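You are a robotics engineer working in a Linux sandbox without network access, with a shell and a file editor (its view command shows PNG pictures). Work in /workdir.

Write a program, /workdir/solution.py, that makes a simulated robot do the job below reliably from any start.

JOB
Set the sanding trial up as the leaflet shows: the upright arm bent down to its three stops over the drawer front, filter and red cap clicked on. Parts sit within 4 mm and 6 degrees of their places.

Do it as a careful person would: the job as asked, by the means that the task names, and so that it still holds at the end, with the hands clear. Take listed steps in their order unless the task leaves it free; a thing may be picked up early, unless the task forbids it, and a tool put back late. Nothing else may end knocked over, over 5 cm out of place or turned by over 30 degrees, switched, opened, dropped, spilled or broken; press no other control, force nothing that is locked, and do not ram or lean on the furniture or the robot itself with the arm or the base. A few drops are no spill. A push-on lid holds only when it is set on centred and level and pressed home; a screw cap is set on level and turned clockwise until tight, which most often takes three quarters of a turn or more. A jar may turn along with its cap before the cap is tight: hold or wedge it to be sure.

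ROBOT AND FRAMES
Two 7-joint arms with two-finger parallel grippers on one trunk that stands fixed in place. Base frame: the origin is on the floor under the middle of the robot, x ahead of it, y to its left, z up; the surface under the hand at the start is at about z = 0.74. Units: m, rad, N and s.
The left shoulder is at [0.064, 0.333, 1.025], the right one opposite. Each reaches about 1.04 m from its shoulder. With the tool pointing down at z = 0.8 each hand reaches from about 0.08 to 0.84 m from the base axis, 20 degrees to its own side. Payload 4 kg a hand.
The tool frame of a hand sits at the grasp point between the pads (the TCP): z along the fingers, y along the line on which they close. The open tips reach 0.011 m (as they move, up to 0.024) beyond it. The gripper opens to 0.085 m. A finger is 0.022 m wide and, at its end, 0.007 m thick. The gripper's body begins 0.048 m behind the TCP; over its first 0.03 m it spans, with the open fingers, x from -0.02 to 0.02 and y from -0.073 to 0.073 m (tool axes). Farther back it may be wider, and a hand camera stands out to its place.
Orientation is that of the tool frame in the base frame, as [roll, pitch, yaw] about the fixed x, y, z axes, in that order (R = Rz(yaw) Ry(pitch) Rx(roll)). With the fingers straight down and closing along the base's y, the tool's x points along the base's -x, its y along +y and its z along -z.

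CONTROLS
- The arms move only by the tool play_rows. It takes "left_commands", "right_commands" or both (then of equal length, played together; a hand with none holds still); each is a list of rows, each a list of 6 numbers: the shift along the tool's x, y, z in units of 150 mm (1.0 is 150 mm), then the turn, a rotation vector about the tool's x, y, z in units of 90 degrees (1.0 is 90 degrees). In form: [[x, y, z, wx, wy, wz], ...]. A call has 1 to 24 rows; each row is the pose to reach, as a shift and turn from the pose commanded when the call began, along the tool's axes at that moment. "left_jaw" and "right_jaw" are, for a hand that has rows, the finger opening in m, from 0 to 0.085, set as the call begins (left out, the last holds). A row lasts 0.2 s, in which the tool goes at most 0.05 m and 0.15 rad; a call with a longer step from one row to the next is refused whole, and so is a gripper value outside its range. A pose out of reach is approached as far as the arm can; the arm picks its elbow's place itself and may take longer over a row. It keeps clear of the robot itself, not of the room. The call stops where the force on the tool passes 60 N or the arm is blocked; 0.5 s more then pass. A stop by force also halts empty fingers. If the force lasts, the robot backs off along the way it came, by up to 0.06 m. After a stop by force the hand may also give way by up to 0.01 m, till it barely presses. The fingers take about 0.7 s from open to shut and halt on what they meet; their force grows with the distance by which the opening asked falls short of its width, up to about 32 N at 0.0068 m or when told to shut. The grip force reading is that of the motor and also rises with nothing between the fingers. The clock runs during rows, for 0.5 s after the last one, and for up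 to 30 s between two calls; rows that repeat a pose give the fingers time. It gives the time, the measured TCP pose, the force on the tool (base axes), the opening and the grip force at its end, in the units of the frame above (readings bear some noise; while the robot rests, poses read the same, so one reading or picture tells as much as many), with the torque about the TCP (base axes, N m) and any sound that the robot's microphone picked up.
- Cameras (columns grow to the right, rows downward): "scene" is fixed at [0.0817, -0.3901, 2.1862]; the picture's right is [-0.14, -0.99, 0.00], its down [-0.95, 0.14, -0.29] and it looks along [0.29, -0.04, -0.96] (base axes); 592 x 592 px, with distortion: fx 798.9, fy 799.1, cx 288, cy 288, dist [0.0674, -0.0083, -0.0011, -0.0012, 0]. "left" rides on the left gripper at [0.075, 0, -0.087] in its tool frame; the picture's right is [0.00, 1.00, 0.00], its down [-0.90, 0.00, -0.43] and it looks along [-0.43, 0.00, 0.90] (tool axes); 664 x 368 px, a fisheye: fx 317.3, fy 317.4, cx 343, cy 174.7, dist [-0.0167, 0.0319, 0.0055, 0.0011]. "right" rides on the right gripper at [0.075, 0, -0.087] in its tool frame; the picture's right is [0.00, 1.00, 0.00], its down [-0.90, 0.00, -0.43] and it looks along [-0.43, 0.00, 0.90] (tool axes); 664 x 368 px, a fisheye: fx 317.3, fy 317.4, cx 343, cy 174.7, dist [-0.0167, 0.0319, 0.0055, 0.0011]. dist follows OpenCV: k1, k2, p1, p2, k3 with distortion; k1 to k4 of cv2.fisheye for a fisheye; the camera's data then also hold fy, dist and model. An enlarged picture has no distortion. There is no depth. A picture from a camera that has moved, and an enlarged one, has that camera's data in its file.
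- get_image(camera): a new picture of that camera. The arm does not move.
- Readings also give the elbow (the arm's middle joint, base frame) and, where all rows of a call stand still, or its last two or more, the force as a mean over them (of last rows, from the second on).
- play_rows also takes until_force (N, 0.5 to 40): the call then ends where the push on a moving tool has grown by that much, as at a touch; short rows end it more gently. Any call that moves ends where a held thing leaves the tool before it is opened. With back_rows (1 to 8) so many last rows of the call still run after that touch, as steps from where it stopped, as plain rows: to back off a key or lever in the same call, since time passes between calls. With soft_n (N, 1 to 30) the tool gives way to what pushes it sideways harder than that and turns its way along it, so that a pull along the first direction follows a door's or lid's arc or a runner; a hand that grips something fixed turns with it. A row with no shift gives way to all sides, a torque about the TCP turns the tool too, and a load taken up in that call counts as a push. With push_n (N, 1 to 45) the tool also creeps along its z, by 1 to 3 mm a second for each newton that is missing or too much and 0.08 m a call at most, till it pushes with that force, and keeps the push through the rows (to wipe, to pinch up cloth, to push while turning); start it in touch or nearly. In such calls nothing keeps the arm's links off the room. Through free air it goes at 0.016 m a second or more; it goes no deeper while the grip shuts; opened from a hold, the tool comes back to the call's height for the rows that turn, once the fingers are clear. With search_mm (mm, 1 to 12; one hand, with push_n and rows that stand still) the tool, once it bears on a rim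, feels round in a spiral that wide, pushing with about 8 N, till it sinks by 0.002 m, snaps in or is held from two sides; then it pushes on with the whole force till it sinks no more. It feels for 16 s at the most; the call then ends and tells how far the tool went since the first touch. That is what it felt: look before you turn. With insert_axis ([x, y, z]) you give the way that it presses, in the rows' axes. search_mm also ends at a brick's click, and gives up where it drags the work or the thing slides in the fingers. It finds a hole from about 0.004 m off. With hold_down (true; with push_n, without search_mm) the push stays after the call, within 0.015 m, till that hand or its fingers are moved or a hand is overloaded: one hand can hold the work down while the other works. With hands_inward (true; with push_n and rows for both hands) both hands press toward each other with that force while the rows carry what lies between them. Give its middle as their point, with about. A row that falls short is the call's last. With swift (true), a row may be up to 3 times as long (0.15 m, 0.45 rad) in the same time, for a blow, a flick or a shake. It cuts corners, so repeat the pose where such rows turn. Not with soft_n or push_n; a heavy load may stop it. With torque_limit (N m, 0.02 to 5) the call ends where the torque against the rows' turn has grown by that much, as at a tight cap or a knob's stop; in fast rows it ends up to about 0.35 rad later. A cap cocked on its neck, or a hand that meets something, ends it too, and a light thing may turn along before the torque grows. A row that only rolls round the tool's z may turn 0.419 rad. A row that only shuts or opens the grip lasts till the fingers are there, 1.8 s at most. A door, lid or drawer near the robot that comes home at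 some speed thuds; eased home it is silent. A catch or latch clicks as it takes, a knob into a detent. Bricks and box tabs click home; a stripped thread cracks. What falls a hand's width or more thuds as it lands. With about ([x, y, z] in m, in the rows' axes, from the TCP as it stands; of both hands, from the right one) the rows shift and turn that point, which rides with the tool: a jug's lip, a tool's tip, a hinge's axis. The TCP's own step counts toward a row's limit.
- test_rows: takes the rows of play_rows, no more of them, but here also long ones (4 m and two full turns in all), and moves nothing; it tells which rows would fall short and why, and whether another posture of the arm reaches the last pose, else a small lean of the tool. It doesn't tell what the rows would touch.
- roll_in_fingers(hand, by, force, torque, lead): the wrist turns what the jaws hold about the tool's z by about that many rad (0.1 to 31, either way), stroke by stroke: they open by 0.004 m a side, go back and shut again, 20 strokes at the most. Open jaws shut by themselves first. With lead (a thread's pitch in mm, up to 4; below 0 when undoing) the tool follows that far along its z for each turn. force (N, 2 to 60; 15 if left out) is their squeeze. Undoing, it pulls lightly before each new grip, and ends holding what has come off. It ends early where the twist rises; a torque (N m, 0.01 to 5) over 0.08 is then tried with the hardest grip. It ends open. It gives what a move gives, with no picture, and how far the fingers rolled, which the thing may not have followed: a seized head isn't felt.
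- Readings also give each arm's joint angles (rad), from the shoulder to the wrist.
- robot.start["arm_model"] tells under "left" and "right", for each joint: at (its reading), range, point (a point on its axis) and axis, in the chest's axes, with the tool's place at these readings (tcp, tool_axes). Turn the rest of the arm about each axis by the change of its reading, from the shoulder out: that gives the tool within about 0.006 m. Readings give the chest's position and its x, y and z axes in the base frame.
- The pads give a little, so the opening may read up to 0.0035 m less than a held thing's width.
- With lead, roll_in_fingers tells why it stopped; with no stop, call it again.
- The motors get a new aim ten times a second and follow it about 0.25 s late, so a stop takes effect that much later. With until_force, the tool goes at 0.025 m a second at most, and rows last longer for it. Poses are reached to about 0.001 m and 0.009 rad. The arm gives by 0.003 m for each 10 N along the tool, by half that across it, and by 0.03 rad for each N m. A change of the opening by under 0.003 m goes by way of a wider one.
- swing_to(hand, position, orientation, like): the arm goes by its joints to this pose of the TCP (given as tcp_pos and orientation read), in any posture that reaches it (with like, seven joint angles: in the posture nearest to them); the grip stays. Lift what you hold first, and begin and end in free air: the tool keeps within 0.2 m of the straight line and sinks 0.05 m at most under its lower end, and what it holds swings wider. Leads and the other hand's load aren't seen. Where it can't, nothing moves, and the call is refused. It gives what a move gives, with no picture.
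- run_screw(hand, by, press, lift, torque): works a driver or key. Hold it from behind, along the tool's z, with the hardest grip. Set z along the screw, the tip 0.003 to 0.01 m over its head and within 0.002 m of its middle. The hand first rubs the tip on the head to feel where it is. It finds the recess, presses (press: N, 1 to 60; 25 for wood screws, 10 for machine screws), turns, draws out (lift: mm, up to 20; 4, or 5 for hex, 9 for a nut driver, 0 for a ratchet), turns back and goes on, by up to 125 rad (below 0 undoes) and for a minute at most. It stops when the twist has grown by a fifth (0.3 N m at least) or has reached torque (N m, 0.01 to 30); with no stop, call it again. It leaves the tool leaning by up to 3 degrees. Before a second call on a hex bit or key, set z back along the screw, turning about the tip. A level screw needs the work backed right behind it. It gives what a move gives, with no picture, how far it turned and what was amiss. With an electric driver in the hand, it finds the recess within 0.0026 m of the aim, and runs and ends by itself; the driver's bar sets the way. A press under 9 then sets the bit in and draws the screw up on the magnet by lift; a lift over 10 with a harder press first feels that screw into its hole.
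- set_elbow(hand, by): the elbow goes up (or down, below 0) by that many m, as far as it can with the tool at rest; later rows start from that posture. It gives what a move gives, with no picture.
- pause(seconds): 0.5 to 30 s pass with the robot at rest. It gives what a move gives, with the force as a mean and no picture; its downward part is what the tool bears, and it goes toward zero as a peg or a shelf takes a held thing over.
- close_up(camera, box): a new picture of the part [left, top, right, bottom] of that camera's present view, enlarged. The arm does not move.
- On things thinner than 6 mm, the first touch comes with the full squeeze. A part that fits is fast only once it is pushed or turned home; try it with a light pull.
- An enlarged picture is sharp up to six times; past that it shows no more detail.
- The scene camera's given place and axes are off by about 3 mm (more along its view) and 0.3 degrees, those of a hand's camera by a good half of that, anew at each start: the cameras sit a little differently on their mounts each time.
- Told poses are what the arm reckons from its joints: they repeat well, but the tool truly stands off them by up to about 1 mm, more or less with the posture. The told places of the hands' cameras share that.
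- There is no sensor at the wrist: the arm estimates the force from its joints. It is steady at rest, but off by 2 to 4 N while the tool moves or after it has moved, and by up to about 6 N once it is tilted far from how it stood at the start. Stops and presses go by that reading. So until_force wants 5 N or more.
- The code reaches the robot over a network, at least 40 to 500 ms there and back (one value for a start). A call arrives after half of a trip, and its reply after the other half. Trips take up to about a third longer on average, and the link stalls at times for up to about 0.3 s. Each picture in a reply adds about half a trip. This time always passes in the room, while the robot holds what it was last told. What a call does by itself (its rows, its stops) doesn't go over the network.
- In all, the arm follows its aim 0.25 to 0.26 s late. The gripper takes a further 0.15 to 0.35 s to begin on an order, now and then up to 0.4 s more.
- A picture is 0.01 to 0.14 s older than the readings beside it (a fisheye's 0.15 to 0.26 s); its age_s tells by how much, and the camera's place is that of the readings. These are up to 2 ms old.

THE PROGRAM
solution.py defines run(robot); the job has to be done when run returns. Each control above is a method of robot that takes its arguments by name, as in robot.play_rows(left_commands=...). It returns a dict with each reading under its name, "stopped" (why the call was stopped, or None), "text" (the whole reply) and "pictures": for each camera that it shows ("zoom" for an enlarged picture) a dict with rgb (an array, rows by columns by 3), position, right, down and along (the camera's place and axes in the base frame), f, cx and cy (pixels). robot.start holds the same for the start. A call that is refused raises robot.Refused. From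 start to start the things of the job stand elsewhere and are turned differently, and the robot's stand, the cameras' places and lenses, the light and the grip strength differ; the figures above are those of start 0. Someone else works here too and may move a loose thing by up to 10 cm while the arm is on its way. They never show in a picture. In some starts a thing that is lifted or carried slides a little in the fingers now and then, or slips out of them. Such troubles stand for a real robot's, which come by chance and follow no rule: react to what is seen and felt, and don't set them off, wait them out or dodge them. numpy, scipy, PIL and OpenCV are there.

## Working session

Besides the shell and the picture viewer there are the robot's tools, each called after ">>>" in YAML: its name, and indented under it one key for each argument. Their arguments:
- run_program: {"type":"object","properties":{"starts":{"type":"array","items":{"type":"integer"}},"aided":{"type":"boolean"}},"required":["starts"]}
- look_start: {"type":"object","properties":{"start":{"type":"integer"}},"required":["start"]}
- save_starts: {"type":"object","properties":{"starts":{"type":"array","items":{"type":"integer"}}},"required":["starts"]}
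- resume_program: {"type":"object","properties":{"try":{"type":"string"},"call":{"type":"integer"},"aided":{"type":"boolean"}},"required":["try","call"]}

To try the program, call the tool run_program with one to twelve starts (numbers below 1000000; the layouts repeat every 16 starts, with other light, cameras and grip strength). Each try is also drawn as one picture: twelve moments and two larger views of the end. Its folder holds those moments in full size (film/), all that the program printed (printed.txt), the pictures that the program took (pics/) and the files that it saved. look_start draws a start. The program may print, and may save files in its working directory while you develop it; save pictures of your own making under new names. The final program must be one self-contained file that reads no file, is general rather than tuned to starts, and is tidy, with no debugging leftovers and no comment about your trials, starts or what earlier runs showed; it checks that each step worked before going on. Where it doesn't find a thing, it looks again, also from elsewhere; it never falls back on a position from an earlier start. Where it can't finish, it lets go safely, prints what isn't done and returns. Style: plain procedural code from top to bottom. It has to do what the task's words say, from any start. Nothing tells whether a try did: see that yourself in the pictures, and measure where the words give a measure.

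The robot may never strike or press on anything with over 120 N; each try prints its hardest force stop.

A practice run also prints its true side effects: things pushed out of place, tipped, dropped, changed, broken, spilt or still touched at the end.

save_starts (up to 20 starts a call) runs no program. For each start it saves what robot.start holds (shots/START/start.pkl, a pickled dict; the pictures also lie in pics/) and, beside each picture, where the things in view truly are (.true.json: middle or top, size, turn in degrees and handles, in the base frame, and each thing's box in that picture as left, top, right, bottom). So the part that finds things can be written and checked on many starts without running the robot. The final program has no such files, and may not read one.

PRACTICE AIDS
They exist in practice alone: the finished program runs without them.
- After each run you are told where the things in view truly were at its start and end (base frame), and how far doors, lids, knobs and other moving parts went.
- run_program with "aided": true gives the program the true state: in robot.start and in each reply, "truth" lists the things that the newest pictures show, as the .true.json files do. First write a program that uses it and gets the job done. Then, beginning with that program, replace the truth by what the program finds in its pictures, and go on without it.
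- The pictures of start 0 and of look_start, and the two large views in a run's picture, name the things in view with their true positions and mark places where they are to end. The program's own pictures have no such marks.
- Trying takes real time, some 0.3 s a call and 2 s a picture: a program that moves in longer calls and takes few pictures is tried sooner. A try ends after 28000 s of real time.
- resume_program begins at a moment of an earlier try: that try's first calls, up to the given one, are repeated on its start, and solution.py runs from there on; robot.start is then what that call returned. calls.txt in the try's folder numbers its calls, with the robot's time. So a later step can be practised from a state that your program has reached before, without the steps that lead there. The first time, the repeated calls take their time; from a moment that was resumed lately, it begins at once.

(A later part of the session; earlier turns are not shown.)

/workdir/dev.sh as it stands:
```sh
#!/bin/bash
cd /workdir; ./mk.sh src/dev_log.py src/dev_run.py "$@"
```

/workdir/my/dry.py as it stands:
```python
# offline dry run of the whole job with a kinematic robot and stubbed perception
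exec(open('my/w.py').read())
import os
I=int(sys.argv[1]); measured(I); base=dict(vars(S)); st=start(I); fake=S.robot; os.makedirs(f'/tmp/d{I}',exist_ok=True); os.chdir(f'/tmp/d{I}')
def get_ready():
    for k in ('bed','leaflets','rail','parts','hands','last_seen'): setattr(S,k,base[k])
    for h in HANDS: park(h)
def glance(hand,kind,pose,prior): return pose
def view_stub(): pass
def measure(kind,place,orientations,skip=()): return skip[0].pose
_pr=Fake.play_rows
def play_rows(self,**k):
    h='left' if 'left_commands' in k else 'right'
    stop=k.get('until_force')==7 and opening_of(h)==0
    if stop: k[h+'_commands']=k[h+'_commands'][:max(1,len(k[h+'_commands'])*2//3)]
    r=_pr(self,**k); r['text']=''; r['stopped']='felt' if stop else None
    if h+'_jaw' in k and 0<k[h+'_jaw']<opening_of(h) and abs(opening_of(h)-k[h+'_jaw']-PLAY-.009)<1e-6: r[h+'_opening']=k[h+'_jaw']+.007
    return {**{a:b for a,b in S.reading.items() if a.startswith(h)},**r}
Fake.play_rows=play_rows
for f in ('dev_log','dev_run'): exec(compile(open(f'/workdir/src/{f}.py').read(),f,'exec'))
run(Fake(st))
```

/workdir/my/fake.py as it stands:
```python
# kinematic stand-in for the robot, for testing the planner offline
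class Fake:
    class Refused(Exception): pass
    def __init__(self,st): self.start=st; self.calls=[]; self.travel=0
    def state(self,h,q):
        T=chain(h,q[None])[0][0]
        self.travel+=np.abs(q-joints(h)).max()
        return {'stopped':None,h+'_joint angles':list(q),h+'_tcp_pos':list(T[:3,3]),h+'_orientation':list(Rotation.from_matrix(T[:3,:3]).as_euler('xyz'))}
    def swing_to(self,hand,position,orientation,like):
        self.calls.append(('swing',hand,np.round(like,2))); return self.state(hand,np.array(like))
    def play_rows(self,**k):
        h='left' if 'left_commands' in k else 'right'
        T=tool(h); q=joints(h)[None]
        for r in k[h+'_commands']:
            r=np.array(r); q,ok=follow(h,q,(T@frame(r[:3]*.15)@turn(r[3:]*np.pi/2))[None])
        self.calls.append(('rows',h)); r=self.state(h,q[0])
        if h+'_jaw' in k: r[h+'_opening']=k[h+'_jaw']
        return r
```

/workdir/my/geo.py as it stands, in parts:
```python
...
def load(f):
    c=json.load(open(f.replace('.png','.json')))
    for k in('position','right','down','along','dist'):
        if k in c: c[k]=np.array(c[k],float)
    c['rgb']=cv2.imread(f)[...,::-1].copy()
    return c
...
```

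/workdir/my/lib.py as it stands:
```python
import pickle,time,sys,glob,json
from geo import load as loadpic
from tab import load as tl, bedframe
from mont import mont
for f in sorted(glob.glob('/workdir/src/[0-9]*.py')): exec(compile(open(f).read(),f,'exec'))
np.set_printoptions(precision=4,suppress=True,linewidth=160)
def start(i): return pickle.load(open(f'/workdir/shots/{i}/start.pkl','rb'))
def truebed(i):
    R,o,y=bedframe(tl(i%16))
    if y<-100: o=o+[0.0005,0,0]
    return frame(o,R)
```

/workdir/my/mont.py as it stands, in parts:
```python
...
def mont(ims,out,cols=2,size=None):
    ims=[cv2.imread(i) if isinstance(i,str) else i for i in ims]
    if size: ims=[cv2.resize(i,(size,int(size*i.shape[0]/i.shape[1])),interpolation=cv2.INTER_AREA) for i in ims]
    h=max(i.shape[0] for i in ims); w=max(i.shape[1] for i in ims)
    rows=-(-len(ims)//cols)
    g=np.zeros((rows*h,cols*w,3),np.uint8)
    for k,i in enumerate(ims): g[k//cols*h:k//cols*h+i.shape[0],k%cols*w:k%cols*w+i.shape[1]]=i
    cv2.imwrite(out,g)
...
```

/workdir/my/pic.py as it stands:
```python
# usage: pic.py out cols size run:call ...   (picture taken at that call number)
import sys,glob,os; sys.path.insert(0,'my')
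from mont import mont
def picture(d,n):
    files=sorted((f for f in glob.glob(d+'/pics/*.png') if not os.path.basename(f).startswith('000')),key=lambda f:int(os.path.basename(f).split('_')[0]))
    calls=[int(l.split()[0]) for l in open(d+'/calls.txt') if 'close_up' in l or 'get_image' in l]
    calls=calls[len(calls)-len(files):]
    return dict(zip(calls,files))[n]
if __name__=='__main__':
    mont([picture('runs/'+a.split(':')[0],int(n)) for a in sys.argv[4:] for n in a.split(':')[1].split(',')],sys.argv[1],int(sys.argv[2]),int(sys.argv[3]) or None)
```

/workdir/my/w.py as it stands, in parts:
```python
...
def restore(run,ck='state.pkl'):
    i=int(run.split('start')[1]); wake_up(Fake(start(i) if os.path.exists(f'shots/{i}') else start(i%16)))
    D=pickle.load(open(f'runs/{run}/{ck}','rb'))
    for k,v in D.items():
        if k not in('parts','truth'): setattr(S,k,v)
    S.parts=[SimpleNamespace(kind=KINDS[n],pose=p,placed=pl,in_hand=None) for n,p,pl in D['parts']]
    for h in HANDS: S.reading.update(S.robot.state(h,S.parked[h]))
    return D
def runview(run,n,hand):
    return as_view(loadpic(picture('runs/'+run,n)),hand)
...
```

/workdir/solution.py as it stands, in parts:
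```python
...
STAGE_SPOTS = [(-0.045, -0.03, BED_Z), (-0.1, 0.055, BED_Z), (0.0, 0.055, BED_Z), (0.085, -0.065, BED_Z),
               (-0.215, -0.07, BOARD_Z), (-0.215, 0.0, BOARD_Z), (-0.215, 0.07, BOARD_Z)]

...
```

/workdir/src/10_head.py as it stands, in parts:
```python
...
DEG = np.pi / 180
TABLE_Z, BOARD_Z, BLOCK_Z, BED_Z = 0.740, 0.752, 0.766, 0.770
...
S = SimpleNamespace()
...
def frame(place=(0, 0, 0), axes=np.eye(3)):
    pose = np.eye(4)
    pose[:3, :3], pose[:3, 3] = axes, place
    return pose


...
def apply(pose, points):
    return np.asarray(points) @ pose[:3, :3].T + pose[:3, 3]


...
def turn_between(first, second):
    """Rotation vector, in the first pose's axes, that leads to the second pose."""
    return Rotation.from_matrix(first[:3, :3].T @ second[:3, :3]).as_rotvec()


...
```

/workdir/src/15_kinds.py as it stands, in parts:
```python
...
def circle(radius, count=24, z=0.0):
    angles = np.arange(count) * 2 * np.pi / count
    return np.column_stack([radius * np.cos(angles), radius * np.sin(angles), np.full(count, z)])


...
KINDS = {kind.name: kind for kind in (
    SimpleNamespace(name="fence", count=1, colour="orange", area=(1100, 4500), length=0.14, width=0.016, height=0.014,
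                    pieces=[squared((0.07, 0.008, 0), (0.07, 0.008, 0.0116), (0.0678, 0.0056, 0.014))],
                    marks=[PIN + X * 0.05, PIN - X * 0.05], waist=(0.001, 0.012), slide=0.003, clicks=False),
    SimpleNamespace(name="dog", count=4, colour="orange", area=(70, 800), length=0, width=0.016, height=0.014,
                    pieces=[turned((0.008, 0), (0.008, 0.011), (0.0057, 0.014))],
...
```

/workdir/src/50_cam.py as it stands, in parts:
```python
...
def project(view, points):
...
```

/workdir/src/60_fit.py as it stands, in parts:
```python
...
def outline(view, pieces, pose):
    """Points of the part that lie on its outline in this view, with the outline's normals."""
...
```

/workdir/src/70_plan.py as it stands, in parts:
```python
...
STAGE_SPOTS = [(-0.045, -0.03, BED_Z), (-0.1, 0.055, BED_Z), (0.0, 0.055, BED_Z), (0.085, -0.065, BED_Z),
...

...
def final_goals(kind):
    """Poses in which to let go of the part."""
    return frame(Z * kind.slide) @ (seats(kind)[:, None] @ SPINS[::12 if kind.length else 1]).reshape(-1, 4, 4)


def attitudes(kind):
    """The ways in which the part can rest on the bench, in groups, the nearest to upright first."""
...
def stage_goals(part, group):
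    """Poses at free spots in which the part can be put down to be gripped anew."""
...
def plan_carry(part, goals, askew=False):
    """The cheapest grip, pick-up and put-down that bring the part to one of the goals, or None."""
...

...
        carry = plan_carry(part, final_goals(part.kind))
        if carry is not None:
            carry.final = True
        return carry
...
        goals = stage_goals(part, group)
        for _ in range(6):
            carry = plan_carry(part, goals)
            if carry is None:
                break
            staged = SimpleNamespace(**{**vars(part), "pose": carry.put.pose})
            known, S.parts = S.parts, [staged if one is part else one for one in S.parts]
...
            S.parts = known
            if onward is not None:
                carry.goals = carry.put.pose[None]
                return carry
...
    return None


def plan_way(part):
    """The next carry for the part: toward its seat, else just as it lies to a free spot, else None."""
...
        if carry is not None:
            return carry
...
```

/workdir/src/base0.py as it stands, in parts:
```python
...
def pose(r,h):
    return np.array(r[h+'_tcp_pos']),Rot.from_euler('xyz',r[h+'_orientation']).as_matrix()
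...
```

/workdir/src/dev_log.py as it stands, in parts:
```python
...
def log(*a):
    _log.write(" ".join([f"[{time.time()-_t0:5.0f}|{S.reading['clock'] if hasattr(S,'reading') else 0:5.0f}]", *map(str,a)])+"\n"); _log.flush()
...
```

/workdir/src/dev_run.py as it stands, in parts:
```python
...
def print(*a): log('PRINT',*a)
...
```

```bash
cd /workdir && python3 - <<'E'
def sub(f,a,b,n=1):
    s=open(f).read(); assert s.count(a)>=1,(f,a); open(f,'w').write(s.replace(a,b))
s=open('src/70_plan.py').read()
s=s[:s.index('def plan_ahead')]+'''def plan_ahead(part, regrips):
    """The first carry on a way to the part's seat on which it is put down so many times."""
    if not regrips:
        carry = plan_carry(part, final_goals(part.kind))
        if carry is not None:
            carry.final = True
        return carry
    for group in attitudes(part.kind):
        goals = stage_goals(part, group)
        for _ in range(6):
            carry = plan_carry(part, goals)
            if carry is None:
                break
            staged = SimpleNamespace(**{**vars(part), "pose": carry.put.pose})
            known, S.parts = S.parts, [staged if one is part else one for one in S.parts]
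            onward = plan_ahead(staged, regrips - 1)
            S.parts = known
            if onward is not None:
                carry.goals = carry.put.pose[None]
                return carry
            alike = goals[:, :3, 2] @ carry.put.pose[:3, 2] > np.cos(40 * DEG)
            near = np.linalg.norm(goals[:, :3, 3] - carry.put.pose[:3, 3], axis=1) < 0.2
            goals = goals[~(alike & near)]
    return None


def plan_way(part):
    """The next carry for the part: toward its seat, else just as it lies to a free spot, else None."""
    for regrips in range(3):
        carry = plan_ahead(part, regrips)
        if carry is not None:
            return carry
    return plan_carry(part, stage_goals(part, [frame(axes=S.bed[:3, :3].T @ part.pose[:3, :3])]), askew=True)


'''
s=s.replace('''(-0.215, -0.07, BOARD_Z), (-0.215, 0.0, BOARD_Z), (-0.215, 0.07, BOARD_Z)]''','''(-0.215, -0.07, BOARD_Z), (-0.215, 0.0, BOARD_Z), (-0.215, 0.07, BOARD_Z), (0.215, 0.04, BOARD_Z),
               (0.33, -0.06, TABLE_Z), (-0.38, -0.04, TABLE_Z)]''')
open('src/70_plan.py','w').write(s)
E
cat > my/drys.sh <<'E'
#!/bin/bash
# dry runs, summary of carries
cd /workdir; export OMP_NUM_THREADS=1 OPENBLAS_NUM_THREADS=1
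printf "%s\n" "$@" | xargs -P2 -I{} timeout 280 python3 my/dry.py {}
for i in "$@"; do echo -n "$i: "; grep "PICK\|PRINT\|Error\|END" /tmp/d$i/log.txt | sed -E 's/\[ *([0-9]+)\|[^]]*\] PICK (.{3})[a-z ]*\[[^]]*\] (.)[a-z]* (.)[a-z]* ([0-9>]*) .*/\2:\3\4\5/; s/\[ *([0-9]+)\|[^]]*\] END/\1s/; s/\[[^]]*\] PRINT//' | head -24 | tr '\n' ' '; echo; done
E
chmod +x my/drys.sh; my/drys.sh 0 2 10 14 1 8
```

```text
0: fen:rf16>0 dog:rf0>0 dog:rf15>15 dog:rf15>15 dog:rf15>15 dra:rf0>0 [   20|    0] BEND 0 [   24|    0] BEND 1 [   25|    0] BEND 2 fil:rf0>0 rin:rf4>45 rin:rf0>0 cap:rs15>75 cap:rs15>15 cap:rf15>75  The sanding trial is set up. 54s 
2: fen:ls15>75 fen:lf45>45 dog:lf15>15 dog:rf0>0 dog:rf0>0 dog:rf15>15 dra:lf0>0 [   27|    0] BEND 0 [   29|    0] BEND 1 [   30|    0] BEND 2 fil:rf0>0 rin:rf12>15 rin:rf15>15 cap:rs15>75 cap:rs15>15 cap:lf15>75  The sanding trial is set up. 50s 
10: fen:ls15>75 fen:lf30>60 dog:lf0>0 dog:rf15>15 dog:rf15>15 dog:rf15>15 dra:rf0>0 [   17|    0] BEND 0 [   20|    0] BEND 1 [   22|    0] BEND 2 fil:rf0>0 rin:rf0>0 rin:rf15>15 cap:rs30>30 cap:rf15>75  The sanding trial is set up. 38s 
14: fen:rs19>75 fen:rf60>30 dog:rs20>15 dog:rf15>75 dog:rf0>0 dog:rf15>15 dog:rf15>15 dra:rf0>0 [   43|    0] BEND 0 [   46|    0] BEND 1 [   47|    0] BEND 2 fil:rf0>0 rin:rf0>0 rin:rf0>0 cap:rf0>0  The sanding trial is set up. 56s 
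1: fen:ls15>75 fen:lf45>45 dog:ls15>1 dog:lf14>75 dog:rf0>0 dog:rf15>15 dog:rf15>15 dra:lf0>0 [   34|    0] BEND 0 [   35|    0] BEND 1 [   36|    0] BEND 2 fil:rf0>0 rin:rf0>0 rin:rf0>0 cap:rf0>0  The sanding trial is set up. 44s 
8: fen:ls30>60 fen:lf45>45 dog:lf0>0 dog:lf0>0 dog:lf15>15 dog:lf15>15 dra:lf0>0 [   23|    0] BEND 0 [   24|    0] BEND 1 [   26|    0] BEND 2 fil:rf0>0 rin:rf0>0 rin:rf0>0 cap:rf0>0  The sanding trial is set up. 38s 
```

```bash
cd /workdir && ./dev.sh
```

```text
(no output)
```

>>> run_program:
  starts: [3,7,0,8]
  aided: true

```text
start 3: the program ran to its end; ended at 774 s after 372 calls; force stops 0; side effects: none; picture: runs/013_start3/film.png
truly, at the start (base frame, m): bench dog middle [0.633, -0.098, 0.754], turned 109.0 degrees; bench dog middle [0.338, 0.067, 0.754], turned 100.0 degrees; bench dog middle [0.344, 0.033, 0.754], turned -15.0 degrees; bench dog middle [0.632, -0.049, 0.754], turned 72.0 degrees; back fence middle [0.543, 0.42, 0.767], turned -28.0 degrees; primed drawer front middle [0.48, 0.335, 0.761], turned 0.0 degrees; ring weight middle [0.39, -0.217, 0.746], turned -29.0 degrees; ring weight middle [0.483, -0.204, 0.746], turned -137.0 degrees; keeper cap middle [0.588, -0.117, 0.761], turned -90.0 degrees; dust filter middle [0.578, -0.067, 0.777], turned -90.0 degrees; sander head middle [0.451, -0.004, 1.117], turned to -0.0 degrees (shut 0.0, open 70.0); forearm link middle [0.539, -0.002, 1.015], turned to -0.0 degrees (shut 0.0, open 90.0); upper arm link middle [0.501, -0.002, 0.874], turned to -0.0 degrees (shut 0.0, open 20.0); trial bed middle [0.48, 0.12, 0.788], turned -90.0 degrees; trial arm kit board middle [0.48, 0.145, 0.753], turned -90.0 degrees; leaflet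 middle [0.744, 0.22, 0.873], turned -85.0 degrees
truly, at the end (base frame, m): bench dog middle [0.412, 0.215, 0.77], turned 140.0 degrees; bench dog middle [0.45, 0.082, 0.77], turned 77.0 degrees; bench dog middle [0.451, 0.249, 0.77], turned -11.0 degrees; bench dog middle [0.412, 0.116, 0.77], turned -150.0 degrees; back fence middle [0.488, 0.166, 0.77], turned -90.0 degrees; primed drawer front middle [0.45, 0.166, 0.779], turned -90.0 degrees; ring weight middle [0.45, 0.165, 0.925], turned 18.0 degrees; ring weight middle [0.45, 0.164, 0.937], turned -74.0 degrees; keeper cap middle [0.45, 0.164, 0.953], turned -64.0 degrees; dust filter middle [0.45, 0.22, 0.862], turned -120.0 degrees
truly, parts that move: sander head turns from 0 (shut) to 70 (open) degrees: -0 at the start, -0 to 70 on the way, 68.4 at the end; forearm link turns from 0 (shut) to 90 (open) degrees: -0 at the start, -0 to 90 on the way, 90 at the end; upper arm link turns from 0 (shut) to 20 (open) degrees: -0 at the start, -0 to 20 on the way, 20 at the end

start 7: the program ran to its end; ended at 746 s after 379 calls; force stops 0; side effects: none; picture: runs/013_start7/film.png
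truly, at the start (base frame, m): bench dog middle [0.478, -0.683, 0.754], turned -33.0 degrees; bench dog middle [0.35, -0.402, 0.754], turned -96.0 degrees; bench dog middle [0.221, -0.664, 0.754], turned 57.0 degrees; bench dog middle [0.489, -0.76, 0.754], turned 161.0 degrees; back fence middle [0.776, -0.231, 0.754], turned -25.0 degrees; primed drawer front middle [0.647, -0.315, 0.761], turned -45.0 degrees; ring weight middle [0.235, -0.516, 0.746], turned 69.0 degrees; ring weight middle [0.297, -0.429, 0.746], turned 21.0 degrees; keeper cap middle [0.404, -0.711, 0.761], turned -135.0 degrees; dust filter middle [0.432, -0.668, 0.777], turned -135.0 degrees; forearm link middle [0.45, -0.594, 1.015], turned to -0.0 degrees (shut 0.0, open 90.0); sander head middle [0.386, -0.534, 1.117], turned to -0.0 degrees (shut 0.0, open 70.0); door rail middle [0.344, -0.879, 0.749], turned -45.0 degrees; upper arm link middle [0.423, -0.568, 0.874], turned to -0.0 degrees (shut 0.0, open 20.0); door rail middle [0.398, -0.825, 0.749], turned -45.0 degrees; plain stile middle [0.319, -0.961, 0.749], turned -45.0 degrees
truly, at the end (base frame, m): bench dog middle [0.443, -0.422, 0.77], turned 79.0 degrees; bench dog middle [0.446, -0.472, 0.77], turned -108.0 degrees; bench dog middle [0.564, -0.354, 0.77], turned 145.0 degrees; bench dog middle [0.514, -0.351, 0.77], turned -153.0 degrees; back fence middle [0.532, -0.44, 0.77], turned -135.0 degrees; primed drawer front middle [0.505, -0.414, 0.779], turned -135.0 degrees; ring weight middle [0.506, -0.414, 0.925], turned -12.0 degrees; ring weight middle [0.505, -0.414, 0.937], turned -12.0 degrees; keeper cap middle [0.506, -0.413, 0.953], turned -89.0 degrees; dust filter middle [0.544, -0.375, 0.861], turned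 -105.0 degrees; upper arm link middle [0.441, -0.55, 0.87], turned to 20.0 degrees (shut 0.0, open 20.0)
truly, parts that move: forearm link turns from 0 (shut) to 90 (open) degrees: -0 at the start, -0 to 90 on the way, 90 at the end; sander head turns from 0 (shut) to 70 (open) degrees: -0 at the start, -0 to 70 on the way, 70 at the end; upper arm link turns from 0 (shut) to 20 (open) degrees: -0 at the start, -0 to 20 on the way, 20 at the end

start 0: the program ran to its end; ended at 875 s after 374 calls; force stops 0; side effects: none; picture: runs/013_start0/film.png
truly, at the start (base frame, m): bench dog middle [0.32, -0.552, 0.754], turned -19.0 degrees; bench dog middle [0.524, -0.841, 0.754], turned -71.0 degrees; bench dog middle [0.384, -0.542, 0.766], turned 161.0 degrees; bench dog middle [0.394, -0.781, 0.754], turned 58.0 degrees; back fence middle [0.833, -0.282, 0.754], turned 112.0 degrees; primed drawer front middle [0.718, -0.386, 0.761], turned -45.0 degrees; ring weight middle [0.268, -0.706, 0.746], turned -179.0 degrees; ring weight middle [0.435, -0.478, 0.756], turned 45.0 degrees; keeper cap middle [0.439, -0.821, 0.749], turned 43.0 degrees; dust filter middle [0.503, -0.739, 0.777], turned -135.0 degrees; sander head middle [0.457, -0.605, 1.117], turned to -0.0 degrees (shut 0.0, open 70.0); forearm link middle [0.521, -0.665, 1.015], turned to -0.0 degrees (shut 0.0, open 90.0); upper arm link middle [0.494, -0.639, 0.874], turned to -0.0 degrees (shut 0.0, open 20.0); trial bed middle [0.566, -0.538, 0.788], turned -135.0 degrees; trial arm kit board middle [0.583, -0.52, 0.753], turned -135.0 degrees
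truly, at the end (base frame, m): bench dog middle [0.514, -0.493, 0.77], turned 117.0 degrees; bench dog middle [0.585, -0.422, 0.77], turned -28.0 degrees; bench dog middle [0.517, -0.543, 0.77], turned 117.0 degrees; bench dog middle [0.636, -0.425, 0.77], turned 107.0 degrees; back fence middle [0.603, -0.511, 0.77], turned 45.0 degrees; primed drawer front middle [0.576, -0.484, 0.779], turned -135.0 degrees; ring weight middle [0.577, -0.485, 0.937], turned -136.0 degrees; ring weight middle [0.576, -0.485, 0.925], turned -59.0 degrees; keeper cap middle [0.576, -0.484, 0.953], turned 99.0 degrees; dust filter middle [0.615, -0.446, 0.861], turned -106.0 degrees
truly, parts that move: sander head turns from 0 (shut) to 70 (open) degrees: -0 at the start, -0 to 70 on the way, 70 at the end; forearm link turns from 0 (shut) to 90 (open) degrees: -0 at the start, -0 to 90 on the way, 90 at the end; upper arm link turns from 0 (shut) to 20 (open) degrees: -0 at the start, -0 to 20 on the way, 20 at the end

start 8: the program ran to its end; ended at 969 s after 412 calls; force stops 0; side effects: none; picture: runs/013_start8/film.png
truly, at the start (base frame, m): bench dog middle [0.315, -0.122, 0.754], turned 46.0 degrees; bench dog middle [0.34, -0.297, 0.754], turned 87.0 degrees; bench dog middle [0.615, 0.079, 0.754], turned -164.0 degrees; bench dog middle [0.461, -0.296, 0.754], turned 74.0 degrees; back fence middle [0.545, 0.384, 0.754], turned 13.0 degrees; primed drawer front middle [0.48, 0.235, 0.761], turned 0.0 degrees; ring weight middle [0.513, -0.306, 0.746], turned -93.0 degrees; ring weight middle [0.329, -0.249, 0.746], turned 26.0 degrees; keeper cap middle [0.58, -0.229, 0.761], turned -64.0 degrees; dust filter middle [0.578, -0.167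, 0.777], turned -90.0 degrees; forearm link middle [0.539, -0.102, 1.015], turned to -0.0 degrees (shut 0.0, open 90.0); sander head middle [0.451, -0.104, 1.117], turned to -0.0 degrees (shut 0.0, open 70.0); upper arm link middle [0.501, -0.102, 0.874], turned to -0.0 degrees (shut 0.0, open 20.0); trial bed middle [0.48, 0.02, 0.788], turned -90.0 degrees; trial arm kit board middle [0.48, 0.045, 0.753], turned -90.0 degrees; leaflet middle [0.775, 0.13, 0.873], turned -84.0 degrees
truly, at the end (base frame, m): bench dog middle [0.412, 0.116, 0.77], turned 77.0 degrees; bench dog middle [0.45, 0.149, 0.77], turned 136.0 degrees; bench dog middle [0.45, -0.018, 0.77], turned -102.0 degrees; bench dog middle [0.413, 0.016, 0.77], turned 88.0 degrees; back fence middle [0.488, 0.066, 0.77], turned 90.0 degrees; primed drawer front middle [0.45, 0.065, 0.779], turned 90.0 degrees; ring weight middle [0.451, 0.065, 0.925], turned -35.0 degrees; ring weight middle [0.451, 0.065, 0.937], turned 13.0 degrees; keeper cap middle [0.45, 0.065, 0.953], turned -34.0 degrees; dust filter middle [0.45, 0.119, 0.861], turned -104.0 degrees
truly, parts that move: forearm link turns from 0 (shut) to 90 (open) degrees: -0 at the start, -0 to 90 on the way, 90 at the end; sander head turns from 0 (shut) to 70 (open) degrees: -0 at the start, -0 to 70 on the way, 70 at the end; upper arm link turns from 0 (shut) to 20 (open) degrees: -0 at the start, -0 to 20 on the way, 20 at the end
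```

```bash
cd /workdir && cat > my/sum.sh <<'E'
#!/bin/bash
# short summary of a run's logs: sum.sh 013
cd /workdir
for d in runs/$1_*; do echo "== $d $(tail -1 $d/log.txt)"; grep "INSERT\|PRINT\|SEEN.*False\|SEARCH\|REFUSED\|Error\|READY" $d/log.txt | sed -E 's/^\[ *[0-9]+\| *([0-9]+)\] +/\1 /' | grep -v "${2:-zzzz}" | cut -c1-140; done
E
chmod +x my/sum.sh; my/sum.sh 013
```

```text
== runs/013_start0 [ 1274|  875] END
258 READY ['right'] {}
298 INSERT fence True off [-0.2 -0.  -1.1] clicked False
341 INSERT dog True off [-0.   0.   0.5] clicked False
391 INSERT dog True off [-0.3 -0.  -0.5] clicked False
430 INSERT dog True off [0.4 0.5 0.7] clicked False
463 INSERT dog True off [-0.  -0.2  0.5] clicked False
497 INSERT drawer front True off [ 0.1 -0.3 -0.8] clicked False
618 INSERT filter True off [ 0.6  0.8 -0.5] clicked True
654 INSERT ring True off [0.3 0.4 0.7] clicked False
685 INSERT ring True off [-0.4  0.4 -0. ] clicked False
856 INSERT cap True off [-0.5 -0.1 -1.9] clicked True
875 PRINT The sanding trial is set up.
== runs/013_start3 [ 1224|  774] END
254 READY ['right', 'left'] {}
276 INSERT fence True off [-0.   0.2  0.2] clicked False
325 INSERT dog True off [ 1.2 -1.1 -4.5] clicked False
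366 INSERT dog True off [ 0.1 -0.1  0.2] clicked False
397 INSERT dog True off [ 1.2 -0.9 -4.6] clicked False
431 INSERT dog True off [-3.1 -2.9 -0.8] clicked False
434 SEEN dog False
478 INSERT drawer front True off [-0.4 -0.3 -0.3] clicked False
610 INSERT filter True off [ 0.1 -0.8 -0.8] clicked True
639 INSERT ring True off [ 1.  -0.4  2.4] clicked False
659 PRINT Setback: a swing fell short (stopped (right hand): the held thing left the tool; the commanded pose is now the measured one)
662 PRINT Setback: the ring slipped out of the fingers
683 SEARCH ring
726 INSERT ring True off [-0.5 -1.3 -0.3] clicked False
759 INSERT cap True off [ 0.4 -2.   0.4] clicked True
774 PRINT The sanding trial is set up.
== runs/013_start7 [ 1199|  746] END
191 READY ['right'] {}
199 PRINT Setback: the fence is no longer where it was
201 SEARCH fence
336 INSERT fence True off [-1.4 -0.5 -3.5] clicked False
374 INSERT dog True off [-0.  -0.3  0.6] clicked False
402 INSERT dog True off [-0.5  0.5  1. ] clicked False
447 INSERT dog True off [ 2.7  0.7 -3.2] clicked False
468 INSERT dog True off [ 0.1  0.4 -0.2] clicked False
493 INSERT drawer front True off [ 0.7 -0.3  0.6] clicked False
608 INSERT filter True off [ 1.2  0.2 -1.3] clicked True
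611 SEEN filter False
615 SEEN filter False
620 SEEN filter False
625 SEEN filter False
676 INSERT ring True off [ 2.3  1.2 -3.8] clicked False
703 INSERT ring True off [-0.   0.2  0.3] clicked False
735 INSERT cap True off [ 0.5  0.9 -0.7] clicked True
746 PRINT The sanding trial is set up.
== runs/013_start8 [ 1440|  968] END
285 READY ['right', 'left'] {}
366 #138 swing_to REFUSED it found no way there; nothing moved {'hand': 'left', 'position': [0.48859180824383286, 0.07504215280479676, 0.876
384 INSERT fence True off [-0.4 -1.4 -2.4] clicked False
449 INSERT dog True off [-0.3 -0.5 -4.6] clicked False
501 INSERT dog True off [-0.   0.1  0.5] clicked False
550 INSERT dog True off [-0.7 -0.1 -4.6] clicked False
591 INSERT dog True off [-2.   0.2 -4.9] clicked False
625 INSERT drawer front True off [ 0.1 -0.   0.5] clicked False
716 PRINT Setback: the filter is no longer where it was
742 SEARCH filter
799 INSERT filter True off [ 1.1 -0.   0. ] clicked True
837 INSERT ring True off [-0.1 -0.  -0.1] clicked False
870 INSERT ring True off [-0.5 -0.5  0.5] clicked False
908 INSERT cap True off [ 3.6 -1.   0.5] clicked True
911 SEEN cap False
917 SEEN cap False
927 SEEN cap False
932 SEEN cap False
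968 PRINT The sanding trial is set up.
```

View /workdir/runs/013_start3/film.png

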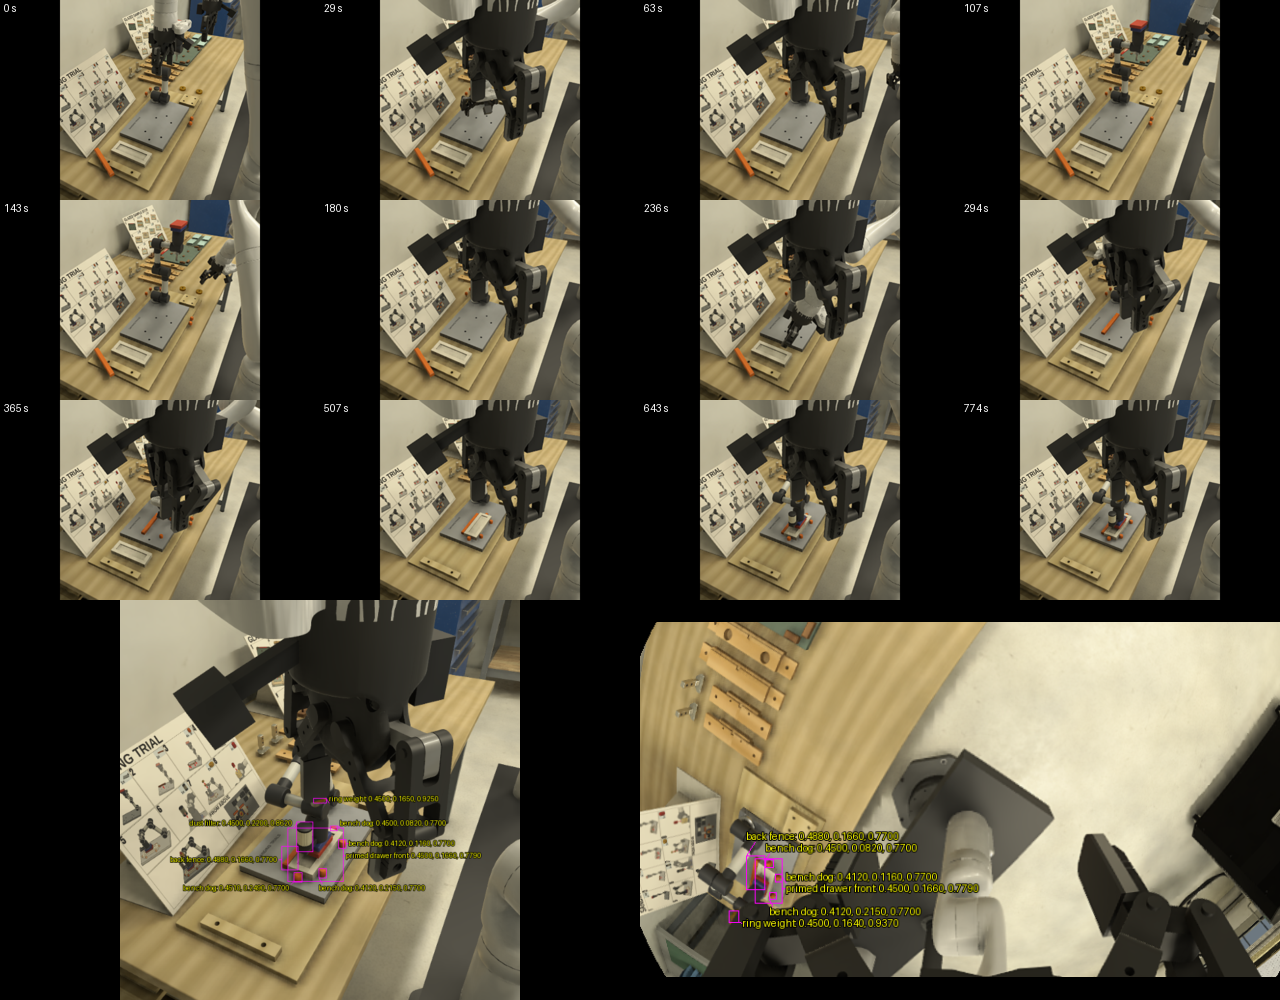

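```bash
cd /workdir && for s in 0 3 7 8; do echo "== $s"; awk '/BRING/{on=1; g=last} /GLANCE/{last=$0} on&&/FEEL/{f=$NF} /push_n/{p=p" P"} /INSERT/{ if(on){ split(g,a,"tool"); split($0,b,"INSERT"); print b[2], "| short", f, p, "| hold", a[2]}; on=0; p=""}' runs/013_start$s/log.txt | sed -E 's/bed \[[^]]*\]//; s/ +/ /g; s/ True| clicked False//g' | cut -c1-150; done; grep -B3 -A4 REFUSED runs/013_start8/log.txt | cut -c1-420
```

```text
== 0
 fence off [-0.2 -0. -1.1] | short 12.4 P | hold [-0.6 0.1 0.2] rot [ 0. 1.4 -0.3] sup 0.82
 dog off [-0. 0. 0.5] | short 0.5 | hold [-0.5 -0. 0.4] rot [-0. -1.7 0. ] sup 0.76
 dog off [-0.3 -0. -0.5] | short 0.6 | hold [-1. -0.1 0.1] rot [-0. -0.5 -0. ] sup 0.85
 dog off [0.4 0.5 0.7] | short 0.9 | hold [-0.1 -0.3 0.1] rot [-0. -0.3 -0. ] sup 0.61
 dog off [-0. -0.2 0.5] | short 0.5 | hold [-0.6 -0.1 0.1] rot [-0. -1. -0.] sup 0.69
 drawer front off [ 0.1 -0.3 -0.8] | short 0.9 | hold [-0.2 0.3 0.6] rot [-0.2 0.3 -0.1] sup 0.80
 filter off [ 0.6 0.8 -0.5] clicked | short 0.8 P | hold [ 0.3 -0. 0.2] rot [-0. 0.1 -0. ] sup 0.72
 ring off [0.3 0.4 0.7] | short 0.8 | hold [-0.4 0.2 -0. ] rot [-0. -1.4 0. ] sup 0.75
 ring off [-0.4 0.4 -0. ] | short 0.5 | hold [ 0. 0.3 -0.1] rot [-0.1 -1.1 0. ] sup 0.67
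 cap off [-0.5 -0.1 -1.9] clicked | short 2.0 P | hold [-1.5 0.1 0.2] rot [-0. -2.1 0.1] sup 0.62
== 3
 fence off [-0. 0.2 0.2] | short 0.3 | hold [-0.5 -0. 0.6] rot [-0. 1.1 0.1] sup 0.84
 dog off [ 1.2 -1.1 -4.5] | short 7.2 P | hold [ 0.3 0.4 -0. ] rot [ 0. -0.1 -0. ] sup 0.47
 dog off [ 0.1 -0.1 0.2] | short 0.2 | hold [-0.7 0.1 0.2] rot [-0. -0.9 0. ] sup 0.79
 dog off [ 1.2 -0.9 -4.6] | short 8.6 P | hold [0.9 0.3 0.3] rot [-0.1 -3.8 0. ] sup 0.59
 dog off [-3.1 -2.9 -0.8] | short 8.7 P | hold [1.3 0.2 0.2] rot [ 0. -4.1 -0. ] sup 0.67
 drawer front off [-0.4 -0.3 -0.3] | short 0.6 | hold [ 0. 0.2 -0. ] rot [-0.2 -0.2 -0.1] sup 0.83
 filter off [ 0.1 -0.8 -0.8] clicked | short 0.6 P | hold [-0.5 0.4 0.3] rot [ 0. -0.2 -0. ] sup 0.71
 ring off [ 1. -0.4 2.4] | short 2.7 | hold [1.7 0. 0.6] rot [-0. 4.8 0. ] sup 0.54
 ring off [-0.5 -1.3 -0.3] | short 1.4 | hold [-0. 0.3 -0. ] rot [-0.1 0.4 0. ] sup 0.55
 cap off [ 0.4 -2. 0.4] clicked | short 2.0 P | hold [-0.2 0.4 -0.2] rot [ 0. -0.4 -0. ] sup 0.50
== 7
 fence off [-1.4 -0.5 -3.5] | short 9.3 P | hold [-0.7 0.6 0.3] rot [ 0.1 0.8 -0.1] sup 0.63
 dog off [-0. -0.3 0.6] | short 0.7 | hold [-0.7 0.1 0.2] rot [ 0. -1. 0.] sup 0.65
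 dog off [-0.5 0.5 1. ] | short 1.3 | hold [-0.3 0.3 0.2] rot [ 0. -0.9 0. ] sup 0.57
 dog off [ 2.7 0.7 -3.2] | short 7.6 P | hold [-0.4 -0.2 0.1] rot [-0. -0.6 -0. ] sup 0.72
 dog off [ 0.1 0.4 -0.2] | short 0.4 | hold [-0.3 -0.2 0.1] rot [-0. -0.3 -0. ] sup 0.68
 drawer front off [ 0.7 -0.3 0.6] | short 1.0 | hold [1.2 0.6 0.3] rot [-0.2 -0.2 0. ] sup 0.68
 filter off [ 1.2 0.2 -1.3] clicked | short 0.6 P | hold [-0.5 0.7 0.4] rot [-0.1 -0.7 -0. ] sup 0.63
 ring off [ 2.3 1.2 -3.8] | short 25.7 P | hold [-0.6 -0.1 0.9] rot [0. 5.8 0. ] sup 0.79
 ring off [-0. 0.2 0.3] | short 0.3 | hold [-0. -0.2 0.3] rot [ 0.1 1.4 -0. ] sup 0.59
 cap off [ 0.5 0.9 -0.7] clicked | short 0.6 P | hold [-0.2 -0.2 -0. ] rot [ 0. 0.6 -0. ] sup 0.75
== 8
 fence off [-0.4 -1.4 -2.4] | short 10.8 P | hold [-0.8 0.1 -0.1] rot [-0.3 -0. -0.3] sup 0.86
 dog off [-0.3 -0.5 -4.6] | short 7.3 P | hold [0.1 0.1 0. ] rot [-0. -0.4 0. ] sup 0.72
 dog off [-0. 0.1 0.5] | short 0.5 | hold [-0.3 -0.2 0. ] rot [-0. 0.1 -0. ] sup 0.69
 dog off [-0.7 -0.1 -4.6] | short 7.2 P | hold [ 0.1 -0.2 0.2] rot [-0. 0.4 0. ] sup 0.77
 dog off [-2. 0.2 -4.9] | short 7.6 P | hold [0.4 0. 0.1] rot [ 0. -4.9 0. ] sup 0.78
 drawer front off [ 0.1 -0. 0.5] | short 0.5 | hold [ 0.7 -0.2 0.1] rot [0.1 0.1 0. ] sup 0.85
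 filter off [ 1.1 -0. 0. ] clicked | short 1.5 P | hold [ 0.5 -0.3 -0.3] rot [ 0.1 -0.3 0. ] sup 0.70
 ring off [-0.1 -0. -0.1] | short 0.1 | hold [0.7 0.1 0.4] rot [-0. 0.3 -0. ] sup 0.77
 ring off [-0.5 -0.5 0.5] | short 0.9 | hold [-0.6 0.2 -0. ] rot [-0. 0.2 -0. ] sup 0.68
 cap off [ 3.6 -1. 0.5] clicked | short 2.0 P | hold [0.6 0.2 0.2] rot [ 0. -0.3 0. ] sup 0.80
[  543|  363] #136 play_rows left n1 {'left_jaw': 0.007000000000000001} at [-0.396  -0.0495  0.8204] F [-2.5, 0.3, 1.2] open 0.016 grip 34.5   1.3s
[  545|  364] #137 play_rows left n6 {} at [-0.3959 -0.0498  0.917 ] F [-1.1, -1.1, 0.5] open 0.016 grip 34.5   2.2s
[  545|  366]   ROUTE 2 top 0.92 front -0.05
[  546|  366] #138 swing_to REFUSED it found no way there; nothing moved {'hand': 'left', 'position': [0.48859180824383286, 0.07504215280479676, 0.8760373607289105], 'like': [-0.1945500050094382, 0.7062802648761459, -0.40758152924444974, 1.893541411541727, -0.8893968186732691, 0.6927126207147777, -0.9511063227121871], 'orientation': [3.1415926533741945, 0.7853981634982432, 1.5736994511939373]}
[  551|  366] #139 play_rows left n24 {} at [-0.0557  0.0105  0.8753] F [-1.8, -0.5, 1.6] open 0.016 grip 34.6   5.2s
[  554|  372] #140 close_up left    2.5s
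[  554|  372]   GLANCE fence tool [-0.8  0.1 -0.1] bed [0.5 0.1 0.6] rot [-0.3 -0.  -0.3] sup 0.86
[  554|  372]   BRING to [-0.045  0.008  0.773] q [ 0.01  0.66 -0.1   1.91 -1.09  0.84 -0.8 ]
```

```bash
cd /workdir && grep -A22 "BRING to \[-0.1 " runs/013_start7/log.txt | cut -c15-230 | grep -v swing_to; grep -A14 "INSERT filter" runs/013_start7/log.txt | grep -c xx; grep -B8 -A3 "INSERT cap" runs/013_start8/log.txt | cut -c15-300; grep -h "until_force': 7} .*open 0.0 " runs/013_*/log.txt | cut -c15-150
```

```text
0
#383 close_up right    1.8s
  GLANCE cap tool [0.6 0.2 0.2] bed [ 0.5  0.4 -0.2] rot [ 0.  -0.3  0. ] sup 0.80
  BRING to [-0.0451 -0.03    0.9435] q [ 0.79  0.61  0.    1.04 -0.    1.49 -1.31]
#384 play_rows right n3 {} at [-0.045  -0.0302  0.9897] F [0.5, -0.8, -0.6] open 0.0176 grip 27.8   2.7s
#385 play_rows right n1 {} at [-0.0462 -0.0305  0.99  ] F [0.6, -0.9, -0.8] open 0.0176 grip 28.5   1.3s
#386 play_rows right n4 {'until_force': 7} at [-0.0454 -0.0301  0.9753] F [1.4, -0.5, 1.6] open 0.0176 grip 28.6   3.4s
  FEEL short 2.0
#387 play_rows right n8 {'push_n': 20, 'search_mm': 4} at [-0.042  -0.0315  0.9738] F [1.8, -0.7, -0.3] open 0.0176 grip 28.7 stopped in row 8 (right hand): it sank and bears again, or is held fro {'the right tool went since the first touch': [-0.0013, -0.0038, -0.0012], 'heard': 'snap
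  INSERT cap True off [ 3.6 -1.   0.5] clicked True
#388 play_rows right n1 {'right_jaw': 0.0266} at [-0.042  -0.0315  0.9738] F [1.4, -1.0, -0.3] open 0.0268 grip 0.1   3.1s
#389 play_rows right n4 {} at [-0.0417 -0.0327  1.0093] F [1.6, -1.4, -0.8] open 0.0268 grip 0.1   1.5s
#390 close_up right    1.7s
#225 play_rows right n16 {'until_force': 7} at [0.1134 0.0206 0.96  ] F [0.4, -0.6, 1.6] open 0.0 grip 25.4 stopped in row 13 (right han
#232 play_rows right n16 {'until_force': 7} at [-0.0615  0.0567  0.9377] F [-1.3, 0.1, 0.7] open 0.0 grip 25.2 stopped in row 14 (right 
#239 play_rows right n13 {'until_force': 7} at [-0.0989 -0.0381  0.87  ] F [-1.9, -1.8, 2.6] open 0.0 grip 25.2 stopped in row 13 (right
#245 play_rows right n17 {'until_force': 7} at [0.112  0.02   0.9601] F [2.3, -4.1, 2.8] open 0.0 grip 30.9 stopped in row 13 (right han
#253 play_rows right n16 {'until_force': 7} at [-0.0594  0.0499  0.9355] F [0.5, -0.5, 3.2] open 0.0 grip 31.0 stopped in row 14 (right 
#260 play_rows right n14 {'until_force': 7} at [-0.0971 -0.0382  0.8701] F [1.7, -1.3, 3.8] open 0.0 grip 31.2 stopped in row 14 (right 
#318 play_rows right n16 {'until_force': 7} at [-0.1019 -0.0377  0.9097] F [1.9, 0.2, 1.8] open 0.0 grip 31.0 stopped in row 14 (right h
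#253 play_rows right n17 {'until_force': 7} at [0.1115 0.021  0.9609] F [-4.7, -2.2, -1.4] open 0.0 grip 23.3 stopped in row 14 (right h
#260 play_rows right n16 {'until_force': 7} at [-0.0601  0.065   0.939 ] F [-1.3, 1.9, -0.1] open 0.0 grip 23.0 stopped in row 12 (right
#267 play_rows right n14 {'until_force': 7} at [-0.0973 -0.0214  0.87  ] F [-1.8, -1.1, 3.4] open 0.0 grip 26.2 stopped in row 13 (right
#304 play_rows right n16 {'until_force': 7} at [-0.1011 -0.0301  0.9098] F [-2.2, 0.8, 1.6] open 0.0 grip 25.9 stopped in row 12 (right 
#272 play_rows right n17 {'until_force': 7} at [0.1122 0.0198 0.9604] F [1.1, -2.1, 0.4] open 0.0 grip 29.5 stopped in row 14 (right han
#279 play_rows right n16 {'until_force': 7} at [-0.0611  0.0569  0.9391] F [0.1, 2.4, 0.7] open 0.0 grip 29.4 stopped in row 14 (right h
#286 play_rows right n14 {'until_force': 7} at [-0.0972 -0.0225  0.8705] F [0.3, -2.5, 2.3] open 0.0 grip 29.3 stopped in row 14 (right 
#300 play_rows right n13 {'until_force': 7} at [-0.0967 -0.0389  0.8704] F [0.1, -3.0, 3.3] open 0.0 grip 31.9 stopped in row 13 (right 
#402 play_rows right n16 {'until_force': 7} at [-0.1004 -0.0295  0.9099] F [0.4, 0.5, 0.3] open 0.0 grip 21.5 stopped in row 12 (right h
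```

```bash
cd /workdir && cat > my/t23.py <<'E'
exec(open('my/w.py').read())
ims=[]
def over(v,kind,poses):
    im=v.rgb[...,::-1].copy()
    for pose,col in zip(poses,[(255,0,255),(0,255,0)]):
        p,n=outline(v,kind.pieces,pose); px=project(v,apply(pose,p))
        for q in px: cv2.circle(im,tuple((q*16).astype(int)),26,col,-1,cv2.LINE_AA,4)
    c=(px.min(0)+px.max(0))/2; h=np.ptp(px,axis=0).max()*.68
    M=np.array([[1,0,h-c[0]],[0,1,h-c[1]]])*(200/h); return cv2.warpAffine(im,M,(400,400),flags=cv2.INTER_LINEAR)
if __name__=='__main__':
  for R in sys.argv[1:]:
    restore(R)
    for n,h,k,p0,p1,T,o in pickle.load(open(f'runs/{R}/glances.pkl','rb')):
        r=np.degrees(p0[:3,:3]@turn_between(p0,p1)@T[:3,:3])
        if abs(r[1])>2 and o<KINDS[k].width+.002:
            v=runview(R,n,h); ims.append(over(v,KINDS[k],[p0,p1])); print(R,n,k,r.round(1))
  mont(ims[:8],'my/a.png',4)
E
export OMP_NUM_THREADS=1 OPENBLAS_NUM_THREADS=1; python3 my/t23.py 013_start3 013_start7 013_start8 013_start0; grep -h -o "#[0-9]* play_rows [a-z]* n[0-9]* {[^}]*}.*heard.*" runs/013_*/log.txt | sed -E 's/ at .*heard/ heard/' | cut -c1-120
```

```text
013_start3 177 dog [-0.1 -3.8  0. ]
013_start3 197 dog [ 0.  -4.1 -0. ]
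013_start3 295 ring [-0.   4.8  0. ]
013_start7 323 ring [0.  8.7 0. ]
013_start7 326 ring [0.  5.8 0. ]
#258 play_rows right n8 {'push_n': 20, 'search_mm': 4} heard': 'snap'} 6.2s
#364 play_rows right n8 {'push_n': 20, 'search_mm': 4} heard': 'snap'} 16.5s
#278 play_rows right n4 {'until_force': 7} heard': 'snap'} 2.4s
#362 play_rows right n8 {'push_n': 20, 'search_mm': 4} heard': 'snap'} 29.0s
#288 play_rows right n4 {'until_force': 7} heard': 'snap'} 2.4s
#370 play_rows right n8 {'push_n': 20, 'search_mm': 4} heard': 'snap'} 19.5s
#329 play_rows right n8 {'push_n': 20, 'search_mm': 4} heard': 'snap'} 6.2s
#387 play_rows right n8 {'push_n': 20, 'search_mm': 4} heard': 'snap'} 25.0sTraceback (most recent call last):
  File "/workdir/my/t23.py", line 16, in <module>
    v=runview(R,n,h); ims.append(over(v,KINDS[k],[p0,p1])); print(R,n,k,r.round(1))
  File "<string>", line 29, in runview
  File "/workdir/my/pic.py", line 8, in picture
    return dict(zip(calls,files))[n]
           ~~~~~~~~~~~~~~~~~~~~~~^^^
KeyError: 230
```

View /workdir/my/a.png

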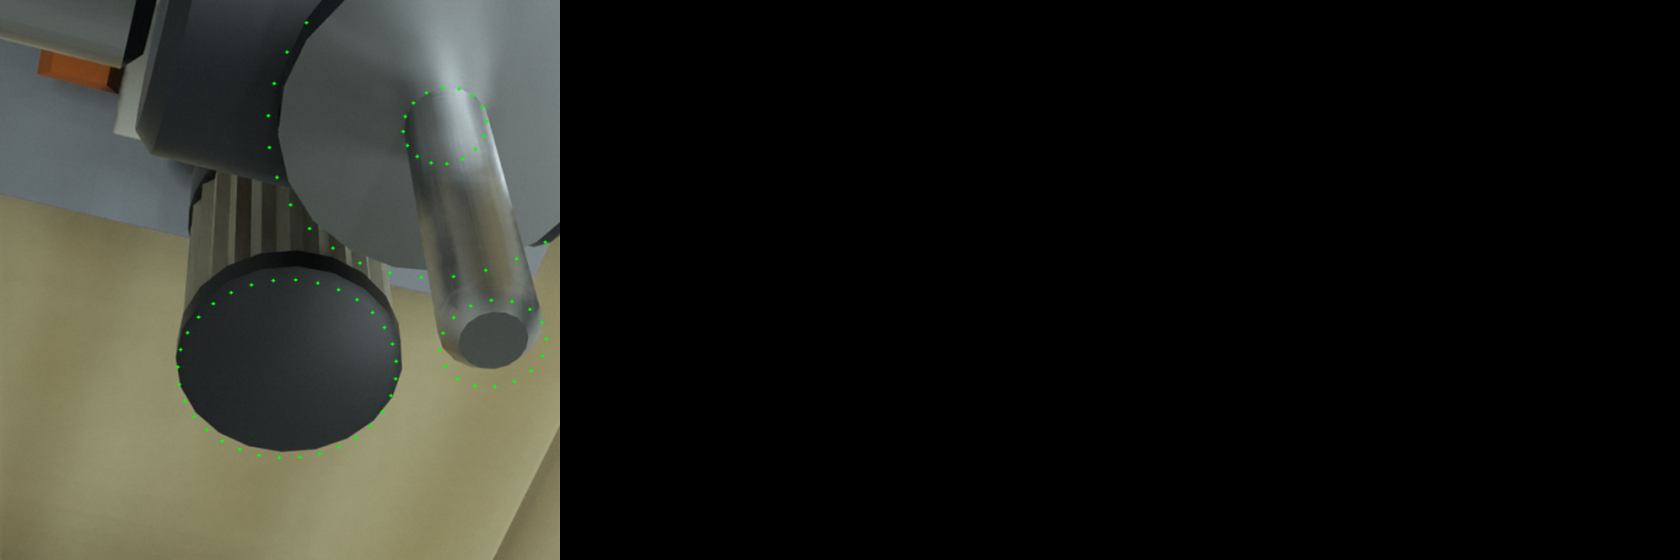

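```bash
cd /workdir && sed -i "s/                log(f\"#{self.n}\", name, \"REFUSED\"/                self.n -= 1; log(f\"#{self.n}\", name, \"REFUSED\"/" src/dev_log.py && sed -i "s/v=runview(R,n,h); ims/v=runview(R,n-(R=='013_start8' and n>138),h); ims/" my/t23.py && export OMP_NUM_THREADS=1 OPENBLAS_NUM_THREADS=1; python3 my/t23.py 013_start3 013_start7 013_start8 013_start0 | tail -3;  grep "GLANCE ring" runs/013_start7/log.txt | cut -c15-
```

```text
013_start7 326 ring [0.  5.8 0. ]
013_start8 230 dog [ 0.  -4.9  0. ]
013_start0 360 cap [-0.  -2.1  0.1]
  GLANCE ring tool [-0.8 -0.  -0.2] bed [ 0.   0.8 -0. ] rot [-0. -0. -0.] sup 0.75
  GLANCE ring tool [-2.3 -0.2  1.1] bed [ 2.   0.3 -1.6] rot [0.  8.7 0. ] sup 0.61
  GLANCE ring tool [-0.6 -0.1  0.9] bed [ 0.5  0.1 -1. ] rot [0.  5.8 0. ] sup 0.79
  GLANCE ring tool [-0.2 -0.6  0.2] bed [ 0.4 -0.5 -0.2] rot [0. 0. 0.] sup 0.73
  GLANCE ring tool [-1.1  0.5  0. ] bed [ 0.4  1.2 -0. ] rot [ 0.  0. -0.] sup 0.84
  GLANCE ring tool [-0.  -0.2  0.3] bed [ 0.1 -0.2 -0.3] rot [ 0.1  1.4 -0. ] sup 0.59
  GLANCE ring tool [ 0.7  0.1 -0.1] bed [-0.7 -0.1  0.1] rot [-0.  -0.1 -0. ] sup 0.71
```

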